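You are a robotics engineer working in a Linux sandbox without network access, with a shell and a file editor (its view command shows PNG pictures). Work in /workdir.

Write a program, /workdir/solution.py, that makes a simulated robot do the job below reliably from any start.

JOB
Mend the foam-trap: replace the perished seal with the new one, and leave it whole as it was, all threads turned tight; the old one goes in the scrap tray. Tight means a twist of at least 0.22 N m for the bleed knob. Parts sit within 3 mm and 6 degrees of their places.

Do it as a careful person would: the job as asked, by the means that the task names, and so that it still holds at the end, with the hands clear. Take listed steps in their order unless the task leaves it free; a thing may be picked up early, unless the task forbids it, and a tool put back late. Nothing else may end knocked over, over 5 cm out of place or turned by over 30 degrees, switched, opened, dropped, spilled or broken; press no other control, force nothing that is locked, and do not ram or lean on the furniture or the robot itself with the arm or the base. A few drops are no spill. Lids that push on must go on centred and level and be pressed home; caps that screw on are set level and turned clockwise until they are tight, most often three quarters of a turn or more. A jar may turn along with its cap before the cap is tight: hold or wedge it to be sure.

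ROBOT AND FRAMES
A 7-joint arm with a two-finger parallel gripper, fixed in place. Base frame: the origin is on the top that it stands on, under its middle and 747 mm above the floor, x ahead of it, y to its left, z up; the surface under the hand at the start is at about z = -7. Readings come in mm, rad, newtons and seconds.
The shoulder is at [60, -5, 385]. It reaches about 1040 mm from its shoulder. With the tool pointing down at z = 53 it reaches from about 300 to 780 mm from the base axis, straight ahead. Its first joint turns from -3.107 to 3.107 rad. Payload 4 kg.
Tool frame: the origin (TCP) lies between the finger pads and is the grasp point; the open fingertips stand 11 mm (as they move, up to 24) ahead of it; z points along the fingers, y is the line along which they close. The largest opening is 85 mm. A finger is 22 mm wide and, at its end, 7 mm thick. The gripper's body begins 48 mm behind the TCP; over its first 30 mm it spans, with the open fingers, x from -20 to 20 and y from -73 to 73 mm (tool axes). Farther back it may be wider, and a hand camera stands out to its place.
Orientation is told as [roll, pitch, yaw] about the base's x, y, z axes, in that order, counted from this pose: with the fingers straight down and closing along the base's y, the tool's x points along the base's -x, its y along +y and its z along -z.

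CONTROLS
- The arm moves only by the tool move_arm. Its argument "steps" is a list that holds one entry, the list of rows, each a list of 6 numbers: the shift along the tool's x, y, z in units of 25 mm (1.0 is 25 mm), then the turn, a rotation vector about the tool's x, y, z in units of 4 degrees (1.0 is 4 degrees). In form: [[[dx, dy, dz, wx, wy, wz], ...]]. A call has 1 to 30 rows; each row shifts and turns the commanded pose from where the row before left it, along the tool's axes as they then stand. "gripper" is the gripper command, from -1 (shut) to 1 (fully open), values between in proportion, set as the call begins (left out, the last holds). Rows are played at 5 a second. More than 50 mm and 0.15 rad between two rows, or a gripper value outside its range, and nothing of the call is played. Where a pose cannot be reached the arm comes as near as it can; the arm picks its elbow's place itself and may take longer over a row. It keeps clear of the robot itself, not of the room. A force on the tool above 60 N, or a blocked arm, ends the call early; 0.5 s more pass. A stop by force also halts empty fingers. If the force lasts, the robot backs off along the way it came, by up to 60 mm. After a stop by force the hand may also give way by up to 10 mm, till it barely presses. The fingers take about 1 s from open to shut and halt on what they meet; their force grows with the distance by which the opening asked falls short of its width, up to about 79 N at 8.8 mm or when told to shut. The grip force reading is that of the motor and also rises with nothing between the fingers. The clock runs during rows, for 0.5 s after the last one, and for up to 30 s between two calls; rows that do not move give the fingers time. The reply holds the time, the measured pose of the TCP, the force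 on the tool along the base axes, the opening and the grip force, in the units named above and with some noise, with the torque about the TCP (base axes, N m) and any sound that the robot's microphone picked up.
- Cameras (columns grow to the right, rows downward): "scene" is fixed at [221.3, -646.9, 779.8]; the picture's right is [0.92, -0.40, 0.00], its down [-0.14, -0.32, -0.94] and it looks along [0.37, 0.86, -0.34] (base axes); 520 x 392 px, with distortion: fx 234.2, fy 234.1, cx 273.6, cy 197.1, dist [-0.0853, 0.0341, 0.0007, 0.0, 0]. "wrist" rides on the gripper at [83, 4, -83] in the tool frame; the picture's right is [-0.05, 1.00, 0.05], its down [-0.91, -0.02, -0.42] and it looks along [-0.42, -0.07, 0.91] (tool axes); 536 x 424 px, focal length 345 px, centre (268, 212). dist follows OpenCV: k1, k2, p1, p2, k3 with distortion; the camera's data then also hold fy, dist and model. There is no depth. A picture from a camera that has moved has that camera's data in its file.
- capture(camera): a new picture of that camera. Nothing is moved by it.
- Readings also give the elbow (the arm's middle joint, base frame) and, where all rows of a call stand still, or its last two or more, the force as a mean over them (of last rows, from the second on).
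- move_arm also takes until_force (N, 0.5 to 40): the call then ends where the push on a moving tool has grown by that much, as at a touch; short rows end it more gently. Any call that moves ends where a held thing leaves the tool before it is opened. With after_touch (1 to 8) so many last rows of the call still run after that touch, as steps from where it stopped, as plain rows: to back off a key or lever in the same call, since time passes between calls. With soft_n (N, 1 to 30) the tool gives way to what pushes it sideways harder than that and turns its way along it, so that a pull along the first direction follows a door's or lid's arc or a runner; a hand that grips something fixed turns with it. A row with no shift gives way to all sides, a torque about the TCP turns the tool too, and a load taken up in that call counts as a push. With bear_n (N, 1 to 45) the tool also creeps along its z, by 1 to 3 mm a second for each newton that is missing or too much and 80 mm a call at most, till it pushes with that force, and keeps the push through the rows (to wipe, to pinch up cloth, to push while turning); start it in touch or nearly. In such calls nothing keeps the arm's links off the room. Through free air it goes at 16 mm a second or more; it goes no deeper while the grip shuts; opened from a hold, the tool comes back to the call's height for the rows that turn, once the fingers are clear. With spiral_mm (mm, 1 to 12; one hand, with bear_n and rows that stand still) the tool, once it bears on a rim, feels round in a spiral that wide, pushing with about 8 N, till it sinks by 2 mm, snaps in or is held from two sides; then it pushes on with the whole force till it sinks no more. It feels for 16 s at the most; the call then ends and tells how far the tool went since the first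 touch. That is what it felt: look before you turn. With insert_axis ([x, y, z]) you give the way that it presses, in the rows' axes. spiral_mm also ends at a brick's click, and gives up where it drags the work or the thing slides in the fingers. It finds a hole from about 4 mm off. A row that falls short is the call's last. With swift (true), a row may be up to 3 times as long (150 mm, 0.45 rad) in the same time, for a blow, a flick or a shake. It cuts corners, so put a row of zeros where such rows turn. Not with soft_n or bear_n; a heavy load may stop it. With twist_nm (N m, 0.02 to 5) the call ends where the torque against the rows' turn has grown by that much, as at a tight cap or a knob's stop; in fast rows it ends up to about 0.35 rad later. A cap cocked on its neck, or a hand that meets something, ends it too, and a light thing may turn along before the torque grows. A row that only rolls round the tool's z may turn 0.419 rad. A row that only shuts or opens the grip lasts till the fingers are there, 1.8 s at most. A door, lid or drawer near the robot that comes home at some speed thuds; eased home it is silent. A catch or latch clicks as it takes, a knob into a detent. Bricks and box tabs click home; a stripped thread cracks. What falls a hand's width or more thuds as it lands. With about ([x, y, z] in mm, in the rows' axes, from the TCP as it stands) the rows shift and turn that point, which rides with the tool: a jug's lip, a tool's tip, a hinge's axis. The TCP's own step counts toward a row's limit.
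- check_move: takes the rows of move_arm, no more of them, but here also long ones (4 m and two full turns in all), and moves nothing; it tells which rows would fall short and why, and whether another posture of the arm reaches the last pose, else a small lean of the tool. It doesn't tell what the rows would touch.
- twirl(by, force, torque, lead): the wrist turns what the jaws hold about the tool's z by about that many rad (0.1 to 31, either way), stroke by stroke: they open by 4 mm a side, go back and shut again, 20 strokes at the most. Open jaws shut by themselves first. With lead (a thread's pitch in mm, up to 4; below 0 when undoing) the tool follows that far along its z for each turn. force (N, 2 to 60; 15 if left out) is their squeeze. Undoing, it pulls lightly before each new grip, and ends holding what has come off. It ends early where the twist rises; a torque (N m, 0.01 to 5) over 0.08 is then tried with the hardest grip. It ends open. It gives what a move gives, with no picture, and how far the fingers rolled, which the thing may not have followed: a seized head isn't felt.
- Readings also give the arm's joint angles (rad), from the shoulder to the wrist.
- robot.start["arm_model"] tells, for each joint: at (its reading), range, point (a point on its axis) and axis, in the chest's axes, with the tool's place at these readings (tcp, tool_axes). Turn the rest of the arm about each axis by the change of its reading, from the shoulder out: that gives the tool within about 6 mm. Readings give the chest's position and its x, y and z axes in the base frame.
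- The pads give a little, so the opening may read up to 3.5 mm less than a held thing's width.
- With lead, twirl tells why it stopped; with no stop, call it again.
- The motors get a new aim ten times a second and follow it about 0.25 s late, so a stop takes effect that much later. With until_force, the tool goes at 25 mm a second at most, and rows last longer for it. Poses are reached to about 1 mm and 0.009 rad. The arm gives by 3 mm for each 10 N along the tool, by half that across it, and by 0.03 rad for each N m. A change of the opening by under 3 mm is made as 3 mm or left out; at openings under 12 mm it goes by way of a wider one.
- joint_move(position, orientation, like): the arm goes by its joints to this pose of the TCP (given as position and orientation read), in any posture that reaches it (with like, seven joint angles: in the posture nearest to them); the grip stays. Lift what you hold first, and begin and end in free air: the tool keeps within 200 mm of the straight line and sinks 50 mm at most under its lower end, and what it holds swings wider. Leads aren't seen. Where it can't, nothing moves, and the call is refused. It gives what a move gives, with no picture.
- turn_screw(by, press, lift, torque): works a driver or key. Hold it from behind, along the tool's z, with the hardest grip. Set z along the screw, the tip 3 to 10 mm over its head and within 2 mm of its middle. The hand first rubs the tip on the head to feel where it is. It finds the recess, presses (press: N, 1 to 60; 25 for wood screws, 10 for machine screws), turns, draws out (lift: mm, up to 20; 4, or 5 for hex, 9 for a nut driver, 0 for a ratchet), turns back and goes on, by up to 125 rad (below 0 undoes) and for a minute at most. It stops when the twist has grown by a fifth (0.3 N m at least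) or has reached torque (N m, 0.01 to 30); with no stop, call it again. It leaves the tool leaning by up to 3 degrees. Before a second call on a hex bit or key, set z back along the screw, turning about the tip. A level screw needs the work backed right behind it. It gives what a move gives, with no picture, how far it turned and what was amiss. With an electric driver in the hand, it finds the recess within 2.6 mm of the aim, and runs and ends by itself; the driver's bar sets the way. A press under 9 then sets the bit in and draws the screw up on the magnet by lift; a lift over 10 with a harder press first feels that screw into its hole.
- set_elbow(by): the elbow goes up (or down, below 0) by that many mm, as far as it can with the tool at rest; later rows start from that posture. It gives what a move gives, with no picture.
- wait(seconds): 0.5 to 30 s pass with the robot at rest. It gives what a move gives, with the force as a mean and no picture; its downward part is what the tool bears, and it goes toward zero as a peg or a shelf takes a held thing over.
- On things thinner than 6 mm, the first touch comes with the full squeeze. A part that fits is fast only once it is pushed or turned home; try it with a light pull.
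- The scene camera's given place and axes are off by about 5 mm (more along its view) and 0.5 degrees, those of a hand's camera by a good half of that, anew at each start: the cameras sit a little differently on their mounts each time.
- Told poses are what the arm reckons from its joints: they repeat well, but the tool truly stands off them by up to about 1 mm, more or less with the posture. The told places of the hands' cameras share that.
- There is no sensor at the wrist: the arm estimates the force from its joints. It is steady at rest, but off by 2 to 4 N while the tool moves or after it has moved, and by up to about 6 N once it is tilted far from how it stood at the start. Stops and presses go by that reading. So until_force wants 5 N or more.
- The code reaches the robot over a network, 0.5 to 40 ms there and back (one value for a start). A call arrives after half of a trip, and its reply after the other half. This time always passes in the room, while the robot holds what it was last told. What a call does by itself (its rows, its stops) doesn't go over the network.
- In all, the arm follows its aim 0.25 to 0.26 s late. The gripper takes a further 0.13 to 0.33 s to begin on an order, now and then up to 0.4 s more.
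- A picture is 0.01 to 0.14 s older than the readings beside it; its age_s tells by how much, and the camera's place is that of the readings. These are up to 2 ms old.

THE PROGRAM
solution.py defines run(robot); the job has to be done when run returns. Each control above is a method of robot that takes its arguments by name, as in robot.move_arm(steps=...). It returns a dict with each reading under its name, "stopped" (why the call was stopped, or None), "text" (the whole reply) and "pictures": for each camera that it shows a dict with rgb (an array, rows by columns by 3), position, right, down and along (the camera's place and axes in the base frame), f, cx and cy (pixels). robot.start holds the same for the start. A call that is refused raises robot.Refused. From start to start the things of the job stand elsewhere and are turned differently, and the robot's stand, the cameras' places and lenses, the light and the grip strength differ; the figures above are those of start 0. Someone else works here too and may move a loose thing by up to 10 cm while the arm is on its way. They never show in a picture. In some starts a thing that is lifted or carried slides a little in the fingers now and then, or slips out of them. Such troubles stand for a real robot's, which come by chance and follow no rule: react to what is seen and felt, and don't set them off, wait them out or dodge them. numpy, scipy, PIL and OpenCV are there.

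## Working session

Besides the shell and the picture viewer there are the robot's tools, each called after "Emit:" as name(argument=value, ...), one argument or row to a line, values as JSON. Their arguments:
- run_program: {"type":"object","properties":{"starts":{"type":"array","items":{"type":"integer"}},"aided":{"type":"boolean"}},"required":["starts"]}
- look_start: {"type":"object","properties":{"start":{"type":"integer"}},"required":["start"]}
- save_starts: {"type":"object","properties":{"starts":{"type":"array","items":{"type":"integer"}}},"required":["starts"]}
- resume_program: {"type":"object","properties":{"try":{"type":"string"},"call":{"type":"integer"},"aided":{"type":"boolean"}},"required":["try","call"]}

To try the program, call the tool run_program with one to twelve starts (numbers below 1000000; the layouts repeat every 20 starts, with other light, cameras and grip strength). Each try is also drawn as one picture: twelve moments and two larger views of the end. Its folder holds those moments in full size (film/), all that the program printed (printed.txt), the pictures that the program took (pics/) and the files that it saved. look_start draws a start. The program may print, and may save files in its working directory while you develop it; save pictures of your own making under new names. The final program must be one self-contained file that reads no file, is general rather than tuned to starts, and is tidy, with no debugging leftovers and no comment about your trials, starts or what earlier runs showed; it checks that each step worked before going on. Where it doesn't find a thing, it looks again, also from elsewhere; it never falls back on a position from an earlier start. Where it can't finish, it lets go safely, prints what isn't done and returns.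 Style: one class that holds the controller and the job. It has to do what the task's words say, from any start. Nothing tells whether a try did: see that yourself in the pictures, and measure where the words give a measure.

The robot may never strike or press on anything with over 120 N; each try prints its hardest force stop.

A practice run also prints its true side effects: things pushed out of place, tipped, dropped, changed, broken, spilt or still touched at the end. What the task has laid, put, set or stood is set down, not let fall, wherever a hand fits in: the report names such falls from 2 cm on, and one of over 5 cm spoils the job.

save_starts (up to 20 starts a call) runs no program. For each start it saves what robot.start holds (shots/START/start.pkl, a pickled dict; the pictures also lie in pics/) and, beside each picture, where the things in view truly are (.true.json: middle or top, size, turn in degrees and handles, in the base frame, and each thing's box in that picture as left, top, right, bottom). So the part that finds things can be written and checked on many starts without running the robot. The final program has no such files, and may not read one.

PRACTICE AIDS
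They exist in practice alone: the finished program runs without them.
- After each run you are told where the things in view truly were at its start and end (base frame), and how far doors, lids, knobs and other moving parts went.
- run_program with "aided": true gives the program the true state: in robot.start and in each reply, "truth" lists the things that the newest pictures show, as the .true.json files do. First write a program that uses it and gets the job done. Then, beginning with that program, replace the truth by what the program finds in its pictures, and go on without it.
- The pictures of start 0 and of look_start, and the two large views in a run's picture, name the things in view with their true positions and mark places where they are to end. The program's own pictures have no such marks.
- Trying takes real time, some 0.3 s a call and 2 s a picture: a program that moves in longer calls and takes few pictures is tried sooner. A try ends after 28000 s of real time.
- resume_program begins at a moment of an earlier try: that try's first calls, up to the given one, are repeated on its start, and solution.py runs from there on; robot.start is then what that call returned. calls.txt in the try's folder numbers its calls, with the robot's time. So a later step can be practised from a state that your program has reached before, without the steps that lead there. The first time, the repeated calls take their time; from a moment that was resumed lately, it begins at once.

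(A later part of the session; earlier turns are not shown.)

```bash
cd /workdir && ls -la . src dev runs && cat src/a_vision.py
```

```text
.:
total 68
drwxr-xr-x  8 agent agent  4096 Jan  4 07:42 .
drwxr-xr-x 22 root  root   4096 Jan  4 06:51 ..
drwxr-xr-x  2 agent agent  4096 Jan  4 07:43 dev
drwxr-xr-x  2 agent agent  4096 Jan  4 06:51 pics
drwxr-xr-x 11 agent agent  4096 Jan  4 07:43 runs
drwxr-xr-x 22 agent agent  4096 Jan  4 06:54 shots
-rw-r--r--  1 agent agent 33846 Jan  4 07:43 solution.py
drwxr-xr-x  2 agent agent  4096 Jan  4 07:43 src
drwxr-xr-x  3 agent agent  4096 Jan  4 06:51 start0

dev:
total 17372
drwxr-xr-x 2 agent agent    4096 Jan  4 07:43 .
drwxr-xr-x 8 agent agent    4096 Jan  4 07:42 ..
-rw-r--r-- 1 agent agent    2842 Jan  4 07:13 base.py
-rw-r--r-- 1 agent agent     908 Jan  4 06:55 cam.py
-rw-r--r-- 1 agent agent    4017 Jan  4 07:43 hook.py
-rw-r--r-- 1 agent agent 3243690 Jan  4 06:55 m_scene0.png
-rw-r--r-- 1 agent agent 3235643 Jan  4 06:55 m_scene1.png
-rw-r--r-- 1 agent agent 3054767 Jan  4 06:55 m_wrist0.png
-rw-r--r-- 1 agent agent 3248756 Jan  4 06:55 m_wrist1.png
-rw-r--r-- 1 agent agent     461 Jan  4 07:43 main1.py
-rw-r--r-- 1 agent agent    1073 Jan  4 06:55 mont.py
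-rw-r--r-- 1 agent agent    1065 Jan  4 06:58 prof.py
-rw-r--r-- 1 agent agent 1993365 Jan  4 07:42 t.png
-rw-r--r-- 1 agent agent     917 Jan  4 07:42 t1.py
-rw-r--r-- 1 agent agent 2955703 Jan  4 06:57 t2.png
-rw-r--r-- 1 agent agent    1570 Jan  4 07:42 t2.py
-rw-r--r-- 1 agent agent     540 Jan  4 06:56 tile.py
-rw-r--r-- 1 agent agent    1734 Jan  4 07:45 util.py

runs:
total 44
drwxr-xr-x 11 agent agent 4096 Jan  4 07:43 .
drwxr-xr-x  8 agent agent 4096 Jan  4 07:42 ..
drwxr-xr-x  4 agent agent 4096 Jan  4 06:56 002_start19
drwxr-xr-x  4 agent agent 4096 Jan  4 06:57 003_start19
drwxr-xr-x  4 agent agent 4096 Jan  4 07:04 004_start0
drwxr-xr-x  4 agent agent 4096 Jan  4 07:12 005_start0
drwxr-xr-x  4 agent agent 4096 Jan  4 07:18 006_start0
drwxr-xr-x  4 agent agent 4096 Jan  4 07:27 007_start0
drwxr-xr-x  4 agent agent 4096 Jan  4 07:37 008_start0
drwxr-xr-x  4 agent agent 4096 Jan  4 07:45 009_start18
drwxr-xr-x  4 agent agent 4096 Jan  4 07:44 009_start4

src:
total 40
drwxr-xr-x 2 agent agent  4096 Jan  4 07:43 .
drwxr-xr-x 8 agent agent  4096 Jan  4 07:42 ..
-rw-r--r-- 1 agent agent 18488 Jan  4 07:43 a_vision.py
-rw-r--r-- 1 agent agent 10880 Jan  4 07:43 b_arm.py
"""Mend the foam-trap: strip it, scrap the perished seal, and build it up again on the new one.

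Lengths are in mm, in the base frame unless they are said to be in the tool's. A part's place is
told by its foot (the middle of its lower face) and its axis. A heading is the direction in which
the hand's camera stands from the fingers; a lean tips the hand away from that direction.
"""
from types import SimpleNamespace as Record

import cv2
import numpy as np
from scipy import ndimage
from scipy.spatial.transform import Rotation

UP = np.array([0.0, 0.0, 1.0])
FINGERS_DOWN = np.diag([-1.0, 1.0, -1.0])
SHOULDER = np.array([60.0, 0.0, 385.0])
UPPER_ARM, FOREARM, HAND = 421.0, 314.0, 310.0
HALF_FINGER = 11.0

ROD_TOP = 184.0                       # over the table
LEAN = np.radians(28)                 # lets the rod pass between the gripper and its camera
TRAY = Record(length=130.0, width=100.0, height=25.0, floor=4.0)
CLUTTER_HEIGHT = 270.0                # allowed for whatever else stands on the table
CELL, MAP_REACH = 4.0, 600.0          # the map of the table round the trap

# seat: the foot's height over the table in the whole trap.
# lean, hold, inset: the grip; the fingers' lowest corner is `hold` over the foot and `inset`
#   behind the axis.
# rims: circular edges as (radius, height, face: 1 upper or -1 lower, lies on the outer wall).
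KNOB = Record(name="bleed knob", radius=16.0, height=22.0, seat=172.0, colour="green",
              lean=0.0, hold=4.0, inset=11.0,
              rims=[(16, 2, -1, True), (16, 20, 1, True), (14, 22, 1, False)])
PLATE = Record(name="top plate", radius=28.0, height=18.0, seat=154.0, colour="black",
               lean=0.0, hold=3.0, inset=11.0,
               rims=[(28, 6, -1, True), (28, 18, 1, True), (4.3, 18, 1, False)])
TUBE = Record(name="sight tube", radius=25.5, height=110.0, seat=50.0, colour="clear",
              lean=0.0, hold=78.0, inset=11.0,
              rims=[(25.5, 0, -1, True), (25.5, 110, 1, True),
                    (22.2, 0, -1, False), (22.2, 110, 1, False)])
FLOAT = Record(name="float", radius=18.0, height=42.0, seat=70.0, colour="red",
               lean=LEAN, hold=8.0, inset=7.0,
               rims=[(18, 4, -1, True), (18, 38, 1, True), (14, 42, 1, False),
                     (14, 0, -1, False), (5, 41, 1, False), (5, 1, -1, False)])
NEW_SEAL = Record(name="new seal", radius=17.0, height=12.0, seat=58.0, colour="blue",
                  lean=LEAN, hold=1.0, inset=4.0,
                  rims=[(17, 0, -1, True), (17, 12, 1, True),
                        (4.8, 12, 1, False), (4.8, 0, -1, False)])
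OLD_SEAL = Record(**{**vars(NEW_SEAL), "name": "perished seal", "colour": "brown"})


# ---------------------------------------------------------------- geometry

def wrap(angle):
    return (angle + np.pi) % (2 * np.pi) - np.pi


def norm(v):
    return np.linalg.norm(v, axis=-1)


def unit(v):
    return v / np.maximum(norm(v), 1e-9)[..., None]


def level(heading):
    return np.array([np.cos(heading), np.sin(heading), 0.0])


def at_height(point, z):
    return np.array([point[0], point[1], z])


def apart(a, b):
    """The distance between points as seen from above."""
    return norm((a - b)[..., :2])


def azimuth(point):
    return np.arctan2(point[1] - SHOULDER[1], point[0] - SHOULDER[0])


def attitude(heading, lean=0.0):
    """The tool's axes, as columns."""
    return Rotation.from_euler("xyz", [0, lean, heading + np.pi]).as_matrix() @ FINGERS_DOWN


def fingertip(opening):
    """How far the fingertips stand ahead of the TCP; their links swing on an arc."""
    return np.sqrt(57.15 ** 2 - (opening / 2 - 5.5) ** 2) - 32.6


def grid(middle, reach, step, along=(1, 0, 0), across=(0, 1, 0)):
    """A square of points; the first index runs `along`, the second `across`."""
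    ticks = np.arange(-round(reach / step), round(reach / step) + 1) * step
    return middle + ticks[:, None, None] * np.array(along) + ticks[None, :, None] * np.array(across)


# ---------------------------------------------------------------- pictures

def make_view(picture):
    """A picture as a pinhole camera, with its chroma and the strength of its edges."""
    rgb = np.asarray(picture["rgb"], np.float32)
    focal = np.array([picture["f"], picture.get("fy", picture["f"])], float)
    centre = np.array([picture["cx"], picture["cy"]], float) - 0.5
    if picture.get("dist") is not None:
        lens = np.array([[focal[0], 0, centre[0]], [0, focal[1], centre[1]], [0, 0, 1]])
        rgb = cv2.undistort(rgb, lens, np.asarray(picture["dist"], float))
    soft = np.log(cv2.GaussianBlur(rgb, (0, 0), 1.2) + 12)
    chroma = np.dstack([soft[..., 0] - soft[..., 1], soft[..., 1] - soft[..., 2]])
    light = np.sqrt(cv2.GaussianBlur(rgb.mean(2), (0, 0), 0.8) + 12) / 6
    layers = np.dstack([light, chroma])
    du, dv = (cv2.Scharr(layers, -1, *order) / 32 for order in ((1, 0), (0, 1)))
    return Record(place=np.array(picture["position"], float), focal=focal, centre=centre,
                  axes=np.array([picture[k] for k in ("right", "down", "along")], float),
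                  chroma=chroma, light=light, open=np.ones(rgb.shape[:2], np.float32),
                  edges=np.dstack([(du * du).sum(2), (du * dv).sum(2), (dv * dv).sum(2)]))


def project(view, points):
    local = (points - view.place) @ view.axes.T
    return view.centre + view.focal * local[..., :2] / np.maximum(local[..., 2:], 1.0)


def sight(view, pixel, z):
    """The point at height z that a pixel shows."""
    ray = np.append((np.asarray(pixel) - view.centre) / view.focal, 1.0) @ view.axes
    return view.place + ray * (z - view.place[2]) / min(ray[2], -1e-3)


def sample(image, pixels):
    """An image's values at an array of pixels; zero outside it."""
    flat = np.clip(pixels, -9, 9999).astype(np.float32).reshape(-1, pixels.shape[-2], 2)
    values = cv2.remap(np.asarray(image, np.float32), flat, None, cv2.INTER_LINEAR)
    return values.reshape(pixels.shape[:-1] + image.shape[2:])


def edge_strength(view, pixels, normals):
    """How sharply the picture changes across a line, and how sharply in all."""
    uu, uv, vv = np.moveaxis(sample(view.edges, pixels), -1, 0)
    nu, nv = normals[..., 0], normals[..., 1]
    return np.sqrt(np.abs(uu * nu * nu + 2 * uv * nu * nv + vv * nv * nv)), np.sqrt(uu + vv)


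def trace(view, points, tangents):
    """Points on lines in space as pixels, with the lines' normals in the picture."""
    pixels = project(view, points)
    return pixels, unit(project(view, points + 0.2 * tangents) - pixels)[..., ::-1] * [1, -1]


def edge_score(view, points, tangents, visible=True):
    """Per outline: the summed evidence for its edges, and the number of its points in view."""
    pixels, normals = trace(view, points, tangents)
    across, total = edge_strength(view, pixels, normals)
    along = np.sqrt(np.abs(total ** 2 - across ** 2))
    weight = visible * sample(view.open, pixels)
    return (weight * np.maximum(across - 2 * along, 0) / (total + 0.02)).sum(-1), weight.sum(-1)


def colour_mask(view, colour, wood=None):
    """The pixels that have a part's colour, or the table's, whose chroma is `wood`."""
    red, yellow = view.chroma[..., 0], view.chroma[..., 1]
    if colour == "green":
        return (red < -0.2) & (yellow > 0.1)
    if colour == "blue":
        return (red < 0.0) & (yellow < -0.1) & (red + yellow < -0.35)
    depth = view.chroma @ wood / (wood @ wood)
    hue = wrap(np.arctan2(yellow, red) - np.arctan2(wood[1], wood[0]))
    bare = (depth > 0.62) & (depth < 1.7) & (np.abs(hue) < 0.22)
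    if colour == "wood":
        return bare
    if colour == "red":
        return (red > max(0.5, wood[0] + 0.12)) & (yellow < 0.45 * red)
    if colour == "brown":
        return (red > 0.2) & (yellow > 0.15)
    if colour == "black":
        return (norm(view.chroma) < 0.5) & ~bare
    return depth < 0.9


def outline(part, feet, axis, eye, count=36):
    """Points on a part's rims and flanks for each foot, their tangents, and which the eye sees."""
    feet = np.asarray(feet)[..., None, :]
    first = unit(np.cross(axis, np.eye(3)[np.argmin(np.abs(axis))]))
    lines = []
    for radius, height, face, outer in part.rims:
        angles = np.linspace(0, 2 * np.pi, count if radius > 8 else count // 2, endpoint=False)
        spokes = np.outer(np.cos(angles), first) + np.outer(np.sin(angles), np.cross(axis, first))
        points = feet + height * axis + radius * spokes
        rays = eye - points
        rise = rays @ axis
        visible = face * rise > 0
        if outer:
            visible |= (rays * spokes).sum(-1) > 0
        elif radius < 8:
            drift = (rays - rise[..., None] * axis) * (part.height / (np.abs(rise) + 1e-6))[..., None]
            visible |= norm(radius * spokes + drift) < radius - 0.5
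        lines.append((points, np.cross(axis, spokes), visible | (part.colour == "clear")))
    (radius, low, *_), (_, high, *_) = part.rims[:2]
    side = np.cross(axis, eye - feet)
    cosine = np.minimum(radius / (norm(side) + 1e-6), 1.0)[..., None]
    heights = np.linspace(low, high, 2 + max(2, round(count * (high - low) / 180)))[1:-1, None]
    for sign in (-1, 1):
        spoke = cosine * np.cross(unit(side), axis) + sign * np.sqrt(1 - cosine ** 2) * unit(side)
        lines.append((feet + radius * spoke + heights * axis, axis, cosine[..., 0] < 0.7))
    return (np.concatenate([p for p, _, _ in lines], -2),
            np.concatenate([np.broadcast_to(t, p.shape) for p, t, _ in lines], -2),
            np.concatenate([np.broadcast_to(v, p.shape[:-1]) for p, _, v in lines], -1))


def colour_share(part, views, feet, axis, wood):
    """For each foot: how much of a part there would show the part's colour."""
    ring = 0.65 * part.radius * np.array([level(a) for a in np.arange(8) * np.pi / 4])
    points = np.asarray(feet)[..., None, :] + 0.7 * part.height * axis + ring
    hits, seen = 0.0, 1e-3
    for view in views:
        pixels = project(view, points)
        hits = hits + sample(colour_mask(view, part.colour, wood) * view.open, pixels).sum(-1)
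        seen = seen + sample(view.open, pixels).sum(-1)
    return hits / seen


def likeliest(part, views, feet, axis, wood):
    """The foot, out of many, at which colour and edges speak most for the part; and its score."""
    feet = feet.reshape(-1, 3)
    best = (feet[0], 0.0)
    for batch in np.array_split(feet, 1 + len(feet) // 4000):
        share = colour_share(part, views, batch, axis, wood)
        batch, share = batch[share > 0.3], share[share > 0.3]
        if len(batch):
            evidence, seen = np.sum(
                [edge_score(v, *outline(part, batch, axis, v.place, 24)) for v in views], 0)
            score = evidence / (seen + 15) * (0.5 + 0.5 * share)
            if score.max() > best[1]:
                best = (batch[score.argmax()], score.max())
    return best


def edge_offsets(view, pixels, normals, reach):
    """How far along each normal the nearest clear edge lies, and whether there is one."""
    steps = np.arange(-reach - 0.5, reach + 0.75, 0.5)
    across, total = edge_strength(view, pixels[:, None] + steps[:, None] * normals[:, None],
                                  normals[:, None])
    before, here, after = across[:, :-2], across[:, 1:-1], across[:, 2:]
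    peaks = (here >= before) & (here > after) & (here > 0.85 * total[:, 1:-1]) & (here > 0.012)
    merit = peaks * np.sqrt(here) * np.exp(-(steps[1:-1] / reach) ** 2)
    pick = np.arange(len(pixels)), merit.argmax(1)
    bend = np.maximum(2 * here[pick] - before[pick] - after[pick], 1e-9)
    return steps[1:-1][pick[1]] + np.clip(0.25 * (after[pick] - before[pick]) / bend, -1, 1), peaks[pick]


def fit_part(part, views, foot, axis, freedoms):
    """Pull a part's outline onto the pictures' edges.

    Each freedom is a shift and a turn (six numbers) as large as the doubt about it. `match` in
    the result is the share of the visible outline that ends on an edge.
    """
    freedoms = np.array(freedoms, float)

    def pose(amounts):
        change = amounts @ freedoms
        new_axis = Rotation.from_rotvec(change[3:]).apply(axis)
        return foot + change[:3] + part.height * (axis - new_axis), new_axis

    amounts = np.zeros(len(freedoms))
    for reach in (5, 4, 3, 2.5, 2, 2, 2):
        now, now_axis = pose(amounts)
        slopes, gaps, founds = [], [], []
        for view in views:
            points, tangents, visible = outline(part, now, now_axis, view.place, 72)
            pixels, normals = trace(view, points, tangents)
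            gap, found = edge_offsets(view, pixels, normals, reach)
            levers = points - now - part.height * now_axis
            moves = freedoms[:, None, :3] + np.cross(freedoms[:, None, 3:], levers)
            slope = 100 * ((project(view, points + moves / 100) - pixels) * normals).sum(-1).T
            visible = visible & (sample(view.open, pixels) > 0.9)
            slopes.append(slope[visible]), gaps.append(gap[visible]), founds.append(found[visible])
        slope, gap, found = (np.concatenate(x) for x in (slopes, gaps, founds))
        weighted = slope.T * found / (1 + (gap / (0.3 * reach)) ** 2) / 4
        amounts += np.linalg.solve(weighted @ slope + np.eye(len(amounts)), weighted @ gap - amounts)
    now, now_axis = pose(amounts)
    return Record(foot=now, axis=now_axis, match=(found & (np.abs(gap) < 1.0)).sum() / (len(gap) + 10))


def shifts(x, y, z):
    return np.diag([x, y, z, 0, 0, 0])[:3]


def hide_fingers(view, position, axes, opening):
    """Leave the pixels that show the hand's own fingers out of a view."""
    pad, tip = opening / 2, fingertip(opening)
    pieces = [[(12, pad - 0.3, tip + 1), (12, pad + 9, tip + 1), (12, pad + 9, tip - 39), (12, pad - 0.3, tip - 39)],
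              [(9, pad + 5, tip - 2), (9, pad + 16, tip - 2), (9, pad + 18, tip - 45), (9, pad + 5, tip - 45)],
              [(15, pad + 2, tip - 35), (15, pad + 34, tip - 38), (20, pad + 48, -62), (21, pad + 3, tip - 43), (21, 4, -72)]]
    for side in (-1, 1):
        for piece in pieces:
            corners = np.array([(sign * x, side * y, z) for x, y, z in piece for sign in (-1, 1)])
            pixels = project(view, position + corners @ axes.T)
            cv2.fillConvexPoly(view.open, cv2.convexHull(pixels.round().astype(np.int32)), 0)


def without_green(view):
    """A view less the knob, which hides some of the top plate."""
    green = cv2.dilate(colour_mask(view, "green").astype(np.uint8), np.ones((5, 5)))
    return Record(**{**vars(view), "open": view.open * (1 - green)})


def knob_guesses(view):
    """(merit, place) for each green spot that could be the knob on top of the trap."""
    _, _, stats, middles = cv2.connectedComponentsWithStats(colour_mask(view, "green").astype(np.uint8))
    guesses = []
    for area, pixel in zip(stats[1:, cv2.CC_STAT_AREA], middles[1:]):
        place = sight(view, pixel, KNOB.seat + 8)
        size = np.sqrt(area) * ((place - view.place) @ view.axes[2]) / view.focal[0]
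        if 12 < size < 60 and 230 < apart(place, SHOULDER) < 760:
            below = np.array([at_height(place, z) for z in range(60, 120, 5)])
            redness = sample(view.chroma @ [1.0, -1.0], project(view, below)).max()
            guesses.append((np.clip(redness, 0, 0.5) - 2 * abs(np.log(size / 30)), place))
    return guesses


def table_chroma(views, trap):
    """The table's colour, taken from a ring round the trap."""
    ring = grid(trap, 260, 10)
    ring = ring[(apart(ring, trap) > 110) & (apart(ring, trap) < 260)]
    values = [sample(v.chroma, project(v, ring))[sample(v.open, project(v, ring)) > 0.9] for v in views]
    return np.median(np.concatenate(values), 0)


def bare_votes(views, points, wood):
    """For each point: in how many views it shows bare table, and in how many it shows at all."""
    pixels = [project(view, points) for view in views]
    bare = sum(sample(colour_mask(v, "wood", wood) * v.open, p) for v, p in zip(views, pixels))
    return bare, sum(sample(v.open, p) for v, p in zip(views, pixels))


def tray_gap(points, middle, turn):
    """How far points lie outside the tray's rim as seen from above; below zero inside it."""
    local = np.abs((points - middle) @ np.array([level(turn), level(turn + np.pi / 2)]).T)
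    return (local - [TRAY.length / 2, TRAY.width / 2]).max(-1)


def tray_rim(turn):
    """Points on the straight stretches of the tray's rim, from its middle, with their tangents."""
    points, tangents = [], []
    for quarter, (out, run) in enumerate([(TRAY.length, TRAY.width), (TRAY.width, TRAY.length)] * 2):
        normal, tangent = level(turn + quarter * np.pi / 2), level(turn + (quarter + 1) * np.pi / 2)
        points += [normal * (out / 2 - 1) + tangent * run * t for t in np.linspace(-0.4, 0.4, 12)]
        tangents += [tangent] * 12
    return np.array(points), np.array(tangents)


def find_tray(views, near, reach, trap, wood):
    """The tray as a patch of its size that is not table, set exactly by its rim's edges."""
    points = grid(at_height(near, trap[2] + TRAY.height), reach + 90, CELL)
    bare, seen = bare_votes(views, points - 8 * UP, wood)
    foreign = ((seen - 2 * bare) / np.maximum(seen, 1)).astype(np.float32)
    allowed = (apart(points, trap) > 95) & (apart(points, near) <= reach)
    turns = np.radians(np.arange(0, 180, 10))
    patches = []
    for turn in turns:
        gap = tray_gap(grid(np.zeros(3), 104, CELL), np.zeros(3), turn)
        inside, around = gap < -2, (gap > 6) & (gap < 20)
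        kernel = inside / inside.sum() - around / around.sum()
        patches.append(cv2.filter2D(foreign, -1, kernel / 2, borderType=cv2.BORDER_CONSTANT))
    best = Record(middle=near, turn=0.0, score=0.0)
    for _ in range(3):
        merit = np.array(patches) * allowed
        which, row, column = np.unravel_index(merit.argmax(), merit.shape)
        middles = grid(points[row, column], 14, 1.5).reshape(-1, 1, 3)
        for turn in turns[which] + np.radians(np.arange(-12, 13, 1.5)):
            rim, tangents = tray_rim(turn)
            evidence, count = np.sum([edge_score(v, middles + rim, tangents) for v in views], 0)
            score = evidence / (count + 10) * merit.max()
            if score.max() > best.score:
                best = Record(middle=at_height(middles[score.argmax(), 0], trap[2]), turn=turn,
                              score=score.max())
        allowed &= apart(points, points[row, column]) > 60
    return best
```

```bash
cd /workdir && cat src/b_arm.py dev/hook.py dev/main1.py dev/util.py dev/tile.py
```

```text
# ---------------------------------------------------------------- the hand's room and reach

def grip_pose(part, foot, heading):
    """Where the TCP goes to grip a part that stands on `foot`."""
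    axes = attitude(heading, part.lean)
    corner = foot + part.hold * UP - part.inset * level(heading)
    return corner + HALF_FINGER * axes[:, 0] - fingertip(2 * part.radius) * axes[:, 2]


def hand_balls(opening):
    """Balls (x, y, z, radius) in the tool's frame that cover the fingers, hand and cameras."""
    pad, tip = opening / 2, fingertip(opening)
    side = [(0, pad + 6, tip - 9, 11), (0, pad + 8, tip - 30, 13), (0, pad + 22, -30, 19),
            (0, 52, -62, 22), (55, 25, -150, 30)]
    middle = [(0, 0, -120, 42), (-42, 0, -100, 26), (82, 0, -95, 24), (0, 0, -190, 42),
              (0, 0, -250, 45), (0, 0, -310, 55)]
    return np.array(side + [(x, -y, z, r) for x, y, z, r in side] + middle, float)


def strain(position, heading, lean):
    """Zero where the arm, elbow up, takes a pose with ease; 1 or more near the end of its travel."""
    axes = attitude(heading, lean)
    span = position - HAND * axes[:, 2] - SHOULDER
    length = norm(span)
    slope = np.arcsin(span[2] / length) - np.arccos(np.clip(
        (length ** 2 + FOREARM ** 2 - UPPER_ARM ** 2) / (2 * length * FOREARM), -1, 1))
    forearm = np.cos(slope) * unit(at_height(span, 0)) + np.sin(slope) * UP
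    bend = np.arccos(np.clip(forearm @ axes[:, 2], -1, 1))
    roll = np.arccos(np.clip(unit(np.cross(axes[:, 2], forearm)) @ axes[:, 1], -1, 1))
    return max(0.0, (length - 660) / 55, (310 - length) / 45, (290 - norm(span[:2])) / 70,
               (0.5 - bend) / 0.4, (bend - 1.7) / 0.25, (roll - 2.3) / 0.5)


class JobError(Exception):
    """A step failed in a way that the job cannot make good."""


class FoamTrapJob:
    """The controller and the job."""

    def __init__(self, robot):
        self.robot = robot
        self.aim, self.aim_axes = np.zeros(3), np.eye(3)    # the pose that the arm was last told
        self.read(robot.start)
        self.camera_shift, self.camera_turn = np.zeros(3), np.zeros(3)
        self.trap = None                  # where the rod's axis meets the table
        self.trap_heading = None          # the hand's heading for all work on the rod
        self.wood = self.room = self.tray = None
        self.stack = [OLD_SEAL, FLOAT, TUBE, PLATE, KNOB]
        self.loose = {}                   # part's name -> its part, foot and axis off the trap
        self.held = None                  # the gripped part, its foot and axis in the tool's frame

    # ------------------------------------------------------------ controller

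    def read(self, reply, trust=1.0):
        """Take in a reply. Readings are coarse, so the told pose follows them only by `trust`."""
        self.position = np.array(reply["position"], float)
        self.axes = Rotation.from_euler("xyz", reply["orientation"]).as_matrix() @ FINGERS_DOWN
        self.opening = float(reply["gripper_width"])
        self.force = np.array(reply["wrist_force"], float)
        self.twist = float(reply["moment"][2])
        self.aim = self.aim + trust * (self.position - self.aim)
        slip = Rotation.from_matrix(self.axes @ self.aim_axes.T).as_rotvec()
        self.aim_axes = Rotation.from_rotvec(trust * slip).as_matrix() @ self.aim_axes
        unwound = azimuth(self.position) + reply["joint angles"][6]
        self.heading = unwound + wrap(np.arctan2(self.aim_axes[1, 0], self.aim_axes[0, 0]) - unwound)
        self.lean = np.arcsin(self.aim_axes[2, 0])
        return reply["stopped"]

    def move(self, goal, heading=None, lean=None, step=40.0, **options):
        """Go straight to a pose, `step` mm a row. Tells whether the hand got there unstopped."""
        start, first_heading, first_lean = self.aim, self.heading, self.lean
        outward = azimuth(start) + wrap(azimuth(goal) - azimuth(start))
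        heading = first_heading if heading is None else outward + wrap(heading - outward)
        lean = first_lean if lean is None else lean
        turn = abs(heading - first_heading) + abs(lean - first_lean)
        count = int(np.ceil(max(norm(goal - start) / step, turn / 0.12, 1)))
        for shares in np.array_split(np.arange(1, count + 1) / count, int(np.ceil(count / 30))):
            rows = []
            for share in shares:
                place = start + share * (goal - start)
                axes = attitude(first_heading + share * (heading - first_heading),
                                first_lean + share * (lean - first_lean))
                rotation = Rotation.from_matrix(self.aim_axes.T @ axes).as_rotvec(degrees=True)
                rows.append(np.append((place - self.aim) @ self.aim_axes / 25, rotation / 4).tolist())
                self.aim, self.aim_axes = place, axes
            reply = self.robot.move_arm(steps=[rows], **options)
            short = bool(reply["stopped"]) or norm(reply["position"] - self.aim) > 4
            if short:
                way = unit(goal - start)
                self.aim = start + way * ((reply["position"] - start) @ way)
            astray = short and (turn > 0.03 or norm(reply["position"] - self.aim) > 2)
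            self.read(reply, 1.0 if astray else 0.35)
            if short:
                return False
        return True

    def set_jaws(self, opening, rest=1):
        reply = self.robot.move_arm(steps=[[[0.0] * 6] * rest],
                                    gripper=float(np.clip(opening / 42.5 - 1, -1, 1)))
        self.read(reply, 1.0 if reply["stopped"] else 0.0)

    def look(self):
        """A view from the hand's camera, corrected for how it truly sits on its bracket."""
        view = make_view(self.robot.capture(camera="wrist")["pictures"]["wrist"])
        view.place += self.axes @ self.camera_shift
        view.axes = Rotation.from_rotvec(self.axes @ self.camera_turn).apply(view.axes)
        hide_fingers(view, self.position, self.axes, self.opening)
        return view

    def unfold(self):
        """Bring the arm, high over the table, into its elbow-up posture with the wrist unwound."""
        outward = azimuth(self.position)
        place = at_height(SHOULDER + level(outward) * np.clip(apart(self.position, SHOULDER), 400, 500), 420)
        try:
            self.read(self.robot.joint_move(
                position=place.tolist(), orientation=[0.0, 0.0, float(wrap(outward + np.pi))],
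                like=[float(outward), 0.3, 0.0, 1.4, 0.0, 1.4, 0.0]))
        except self.robot.Refused:
            self.move(place, outward, 0.0)

    def look_down(self, spot, side, height=400.0):
        """A view from high over a spot, or from as near to that as the arm comes with ease."""
        easy = at_height(SHOULDER + level(azimuth(spot)) * 480, height)
        for share in np.linspace(0, 1, 21):
            place = (1 - share) * at_height(spot, height) + share * easy
            if strain(place, azimuth(spot) + side, LEAN) < 0.5:
                break
        if self.aim[2] < 320:
            self.move(at_height(self.aim, 320))
        self.move(place, azimuth(spot) + side, LEAN)
        return self.look()

    # ------------------------------------------------------------ finding the things

    def find_trap(self):
        """Try each green spot from close by; with none left, sweep the table for more."""
        guesses = [g for picture in self.robot.start["pictures"].values()
                   for g in knob_guesses(make_view(picture))]
        sweep = [SHOULDER + 500 * level(np.clip(azimuth(self.position) + turn, -2.6, 2.6))
                 for turn in (0, 0.7, -0.7, 1.3, -1.3)]
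        self.unfold()
        tried = []
        while guesses or sweep:
            if not guesses:
                guesses = knob_guesses(self.look_down(sweep.pop(0), 0.0, 450))
                guesses += knob_guesses(make_view(self.robot.capture(camera="scene")["pictures"]["scene"]))
                continue
            guesses.sort(key=lambda guess: guess[0])
            place = guesses.pop()[1]
            if any(apart(place, other) < 50 for other in tried):
                continue
            tried.append(place)
            views = [self.look_down(place + 50 * level(azimuth(place) + 2 * side), side, 360)
                     for side in (0.7, -0.7)]
            feet = np.array([grid(at_height(place, KNOB.seat + z), 90, 2) for z in (-20, -8, 4, 16)])
            foot, score = likeliest(KNOB, views, feet, UP, None)
            knob = fit_part(KNOB, views, foot, UP, shifts(5, 5, 10))
            plate = fit_part(PLATE, [without_green(v) for v in views], knob.foot - PLATE.height * UP,
                             UP, shifts(5, 5, 10))
            if score > 0.08 and plate.match > 0.2:
                self.trap = plate.foot - PLATE.seat * UP
                self.wood = table_chroma(views, self.trap)
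                return
        raise JobError("the foam-trap was not found")

    def sight_plate(self):
        """Where one new picture puts the top plate, with the hand's axes and the line of sight."""
        view = self.look()
        knob, _ = likeliest(KNOB, [view], grid(self.trap + KNOB.seat * UP, 16, 1), UP, self.wood)
        rim = [without_green(view)]
        foot, _ = likeliest(PLATE, rim, grid(knob - PLATE.height * UP, 5, 0.5), UP, self.wood)
        fit = fit_part(PLATE, rim, foot, UP, shifts(6, 6, 8))
        return Record(foot=fit.foot, match=fit.match, axes=self.axes,
                      ray=fit.foot + PLATE.height * UP - view.place)

    def calibrate(self):
        """Look at the top plate from all round, and solve for its place and the camera's mount."""
        outward = azimuth(self.trap)
        poses = [(300, outward - 2.3, 0.0), (300, outward + 0.8, 0.0)]
        poses += [(225, outward + side, 0.0) for side in (2.3, 0.8, -0.8, -2.3)]
        poses += [(225, outward + side, LEAN) for side in (-1.3, 1.3)]
        sightings = []
        for height, heading, lean in poses:
            self.move(self.trap + height * UP, heading, lean)
            sightings.append(self.sight_plate())
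        sightings = [s for s in sightings if s.match > 0.3]
        if len(sightings) < 5:
            raise JobError("the top of the foam-trap could not be measured")
        rows, values = [np.diag([0, 0, 0] + [1 / 3.0] * 3 + [1 / 0.005] * 3)], [np.zeros(9)]
        for s in sightings:
            along = np.outer(unit(s.ray), unit(s.ray))
            weight = (np.eye(3) - along) / 0.4 + along / (0.6 * (norm(s.ray) / 150) ** 2)
            rows.append(weight @ np.hstack([np.eye(3), -s.axes, np.cross(s.ray, s.axes.T).T]))
            values.append(weight @ s.foot)
        solution = np.linalg.lstsq(np.vstack(rows), np.concatenate(values), rcond=None)[0]
        foot, self.camera_shift, self.camera_turn = np.split(solution, 3)
        self.trap = foot - PLATE.seat * UP


# ---- development logging ----
import pickle as _pk, time as _time, builtins as _b
_OUT = []
def print(*a): _OUT.append(' '.join(str(x) for x in a))
np.set_printoptions(precision=2, suppress=True, linewidth=200)
class _Spy:
    def __init__(s, robot):
        s.r = robot; s.start = robot.start; s.Refused = robot.Refused; s.last = robot.start; s.log = []; s.truth = {}; s.n = 0; s.job = None; s.ctx = []
        s.tr(robot.start)
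    def tr(s, r):
        for t in r.get('truth', []):
            if 'centre' in t or t['name'] not in s.truth or 'top' in s.truth[t['name']]: s.truth[t['name']] = t
    def __getattr__(s, name):
        def call(**k):
            s.n += 1
            r = getattr(s.r, name)(**k)
            if name == 'capture':
                s.tr(r); j = s.job
                p = dict(r['pictures'][k['camera']]); p['rgb'] = cv2.imencode('.png', np.asarray(p['rgb'], np.uint8))[1]
                s.log.append(dict(n=s.n, cam=k['camera'], pic=p, truth=dict(s.truth), ctx=list(s.ctx), position=j.position, axes=j.axes, opening=j.opening, aim=j.aim,
                                  shift=j.camera_shift, turn=j.camera_turn, wood=j.wood, trap=j.trap, held=j.held and j.held.part.name))
            elif 'position' in r:
                s.last = r
                skip = ('stopped','text','t','position','orientation','wrist_force','moment','gripper_width','finger_force','joint angles','elbow','chest position','chest axes','truth','pictures','mean force')
                ex = {a: b for a, b in r.items() if a not in skip and not a.startswith('joints allow') and not a.startswith('stopped in')}
                print('    #%d' % s.n, name, r['t'], r['position'], 'F', r['wrist_force'], 'Mz', r['moment'][2], 'w', r['gripper_width'], r['finger_force'], 'q', r['joint angles'], ('STOP ' + r['stopped'][:110]) if r['stopped'] else '', ('EX ' + str(ex)) if ex else '')
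            return r
        return call
def _fmt(x):
    if isinstance(x, Record):
        if hasattr(x, 'rims'): return x.name
        if hasattr(x, 'edges'): return 'view'
        return '{' + ' '.join('%s=%s' % (k, _fmt(v)) for k, v in vars(x).items() if k not in ('axes', 'ray')) + '}'
    if isinstance(x, (list, tuple)): return '(' + ','.join(_fmt(y) for y in x) + ')'
    if isinstance(x, np.ndarray) and x.size > 9: return 'arr'
    if isinstance(x, (float, np.floating)): return '%.2f' % x
    return str(x)
_SPY = None
def _true(a):
    for x in a:
        if isinstance(x, Record) and hasattr(x, 'rims'):
            t = _SPY.truth.get(x.name.replace('new ', ''))
            if t: return ' TRUE %s tilt %s' % (np.array(t['centre']) - [0, 0, x.height / 2], t['tilt'])
    return ''
def _traced(f, name):
    def g(*a, **k):
        args = [x for x in a if not isinstance(x, FoamTrapJob)]
        _SPY.ctx.append(name + ':' + ','.join(x.name for x in args if isinstance(x, Record) and hasattr(x, 'rims')))
        try: r = f(*a, **k)
        finally: _SPY.ctx.pop()
        print('  ' * len(_SPY.ctx) + '@%d' % _SPY.n, name, _fmt([x for x in args if not isinstance(x, (list, np.ndarray))]), '->', _fmt(r), _true(args))
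        return r
    return g
for _n in ('likeliest', 'fit_part', 'find_tray'):
    globals()[_n] = _traced(globals()[_n], _n)
for _n, _f in list(vars(FoamTrapJob).items()):
    if callable(_f) and _n not in ('__init__', 'read', 'move', 'set_jaws', 'look', 'clearance', 'room_at', 'holding', 'carry_pose', 'held_foot', 'travel', 'rise', 'look_down'):
        setattr(FoamTrapJob, _n, _traced(_f, _n))
def run(robot):
    global _SPY
    _SPY = _Spy(robot); job = _SPY.job = FoamTrapJob(_SPY); t0 = _time.time()
    try:
        _main(job)
    finally:
        _pk.dump(_SPY.log, open('log.pkl', 'wb'))
        open('trace.txt', 'w').write('\n'.join(_OUT) + '\n')
        _b.print('\n'.join(l for l in _OUT if not l.lstrip().startswith(('#', '@')))[-600:])
        _b.print('END real %.0f s, pics %d' % (_time.time() - t0, len(_SPY.log)), 'trap', job.trap, job.camera_shift, job.camera_turn * 1000)
def _main(job):
    job.find_trap(); job.calibrate()
    for side in (1.75,0,-1.75):
        job.look_down(job.trap+130*level(azimuth(job.trap)+side),side)
    h=azimuth(job.trap)
    job.move(job.trap+300*UP,h,0.0); job.set_jaws(42)
    job.move(job.trap+205*UP,h,0.0); job.move(job.trap+188*UP,h,0.0,step=1.0,until_force=6)
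    print('TOUCH',job.position[2]-fingertip(job.opening)-172,job.force,job.trap,_SPY.truth['top plate'])
    job.move(job.trap+260*UP)
import sys,pickle,json,time,glob; sys.path.insert(0,'src')
from a_vision import *
np.set_printoptions(precision=2,suppress=True,linewidth=200)
def crop(rgb,view,part,foot,axis=UP,size=400,text='',margin=25):
    pts,t,vis=outline(part,foot,axis,view.place,72)
    px=project(view,pts); c=(px.min(0)+px.max(0))/2; half=(px.max(0)-px.min(0)).max()/2+margin
    s=size/2/half
    M=np.array([[s,0,size/2-s*c[0]],[0,s,size/2-s*c[1]]])
    im=rgb[...,::-1].copy(); im[view.open<0.5,0]=np.minimum(im[view.open<0.5,0].astype(int)+50,255)
    o=cv2.warpAffine(im,M,(size,size),flags=cv2.INTER_CUBIC)
    for p in (px[vis]-c)*s+size/2: cv2.circle(o,tuple((p*16).round().astype(int)),10,(255,255,0),-1,cv2.LINE_AA,4)
    cv2.putText(o,text,(3,14),0,0.45,(0,0,0),3); cv2.putText(o,text,(3,14),0,0.45,(255,255,255),1)
    return o
def sheet(ims,cols,out='dev/t.png'):
    ims=list(ims)
    while len(ims)%cols: ims.append(ims[0]*0)
    cv2.imwrite(out,np.vstack([np.hstack(ims[i:i+cols]) for i in range(0,len(ims),cols)]))
NAMES={'bleed knob':KNOB,'top plate':PLATE,'sight tube':TUBE,'float':FLOAT,'seal':NEW_SEAL,'perished seal':OLD_SEAL}
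def load(run):
    log=pickle.load(open(f'{run}/log.pkl','rb'))
    for e in log: e['pic']['rgb']=cv2.imdecode(e['pic']['rgb'],1)
    return log
def view_of(e,shift=None,turn=None):
    v=make_view(e['pic']); v.rgb=e['pic']['rgb']
    if e['cam']=='wrist':
        v.place+=e['axes']@(e['shift'] if shift is None else shift)
        v.axes=Rotation.from_rotvec(e['axes']@(e['turn'] if turn is None else turn)).apply(v.axes)
        hide_fingers(v,e['position'],e['axes'],e['opening'])
    return v
def tfoot(e,part):
    return np.array(e['truth'][part.name.replace('new ','')]['centre'])-UP*part.height/2
import sys,cv2,numpy as np,glob
# usage: tile.py out cols scale files...
out,cols,sc=sys.argv[1],int(sys.argv[2]),float(sys.argv[3])
ims=[]
for f in sys.argv[4:]:
    im=cv2.resize(cv2.imread(f),(int(536*sc),int(424*sc)),interpolation=cv2.INTER_CUBIC if sc>=1 else cv2.INTER_AREA)
    cv2.putText(im,f.replace('runs/','').replace('/pics','').replace('.png',''),(5,15),0,0.45,(255,255,255),1)
    ims.append(im)
while len(ims)%cols: ims.append(ims[0]*0)
cv2.imwrite(out,np.vstack([np.hstack(ims[i:i+cols]) for i in range(0,len(ims),cols)]))
```

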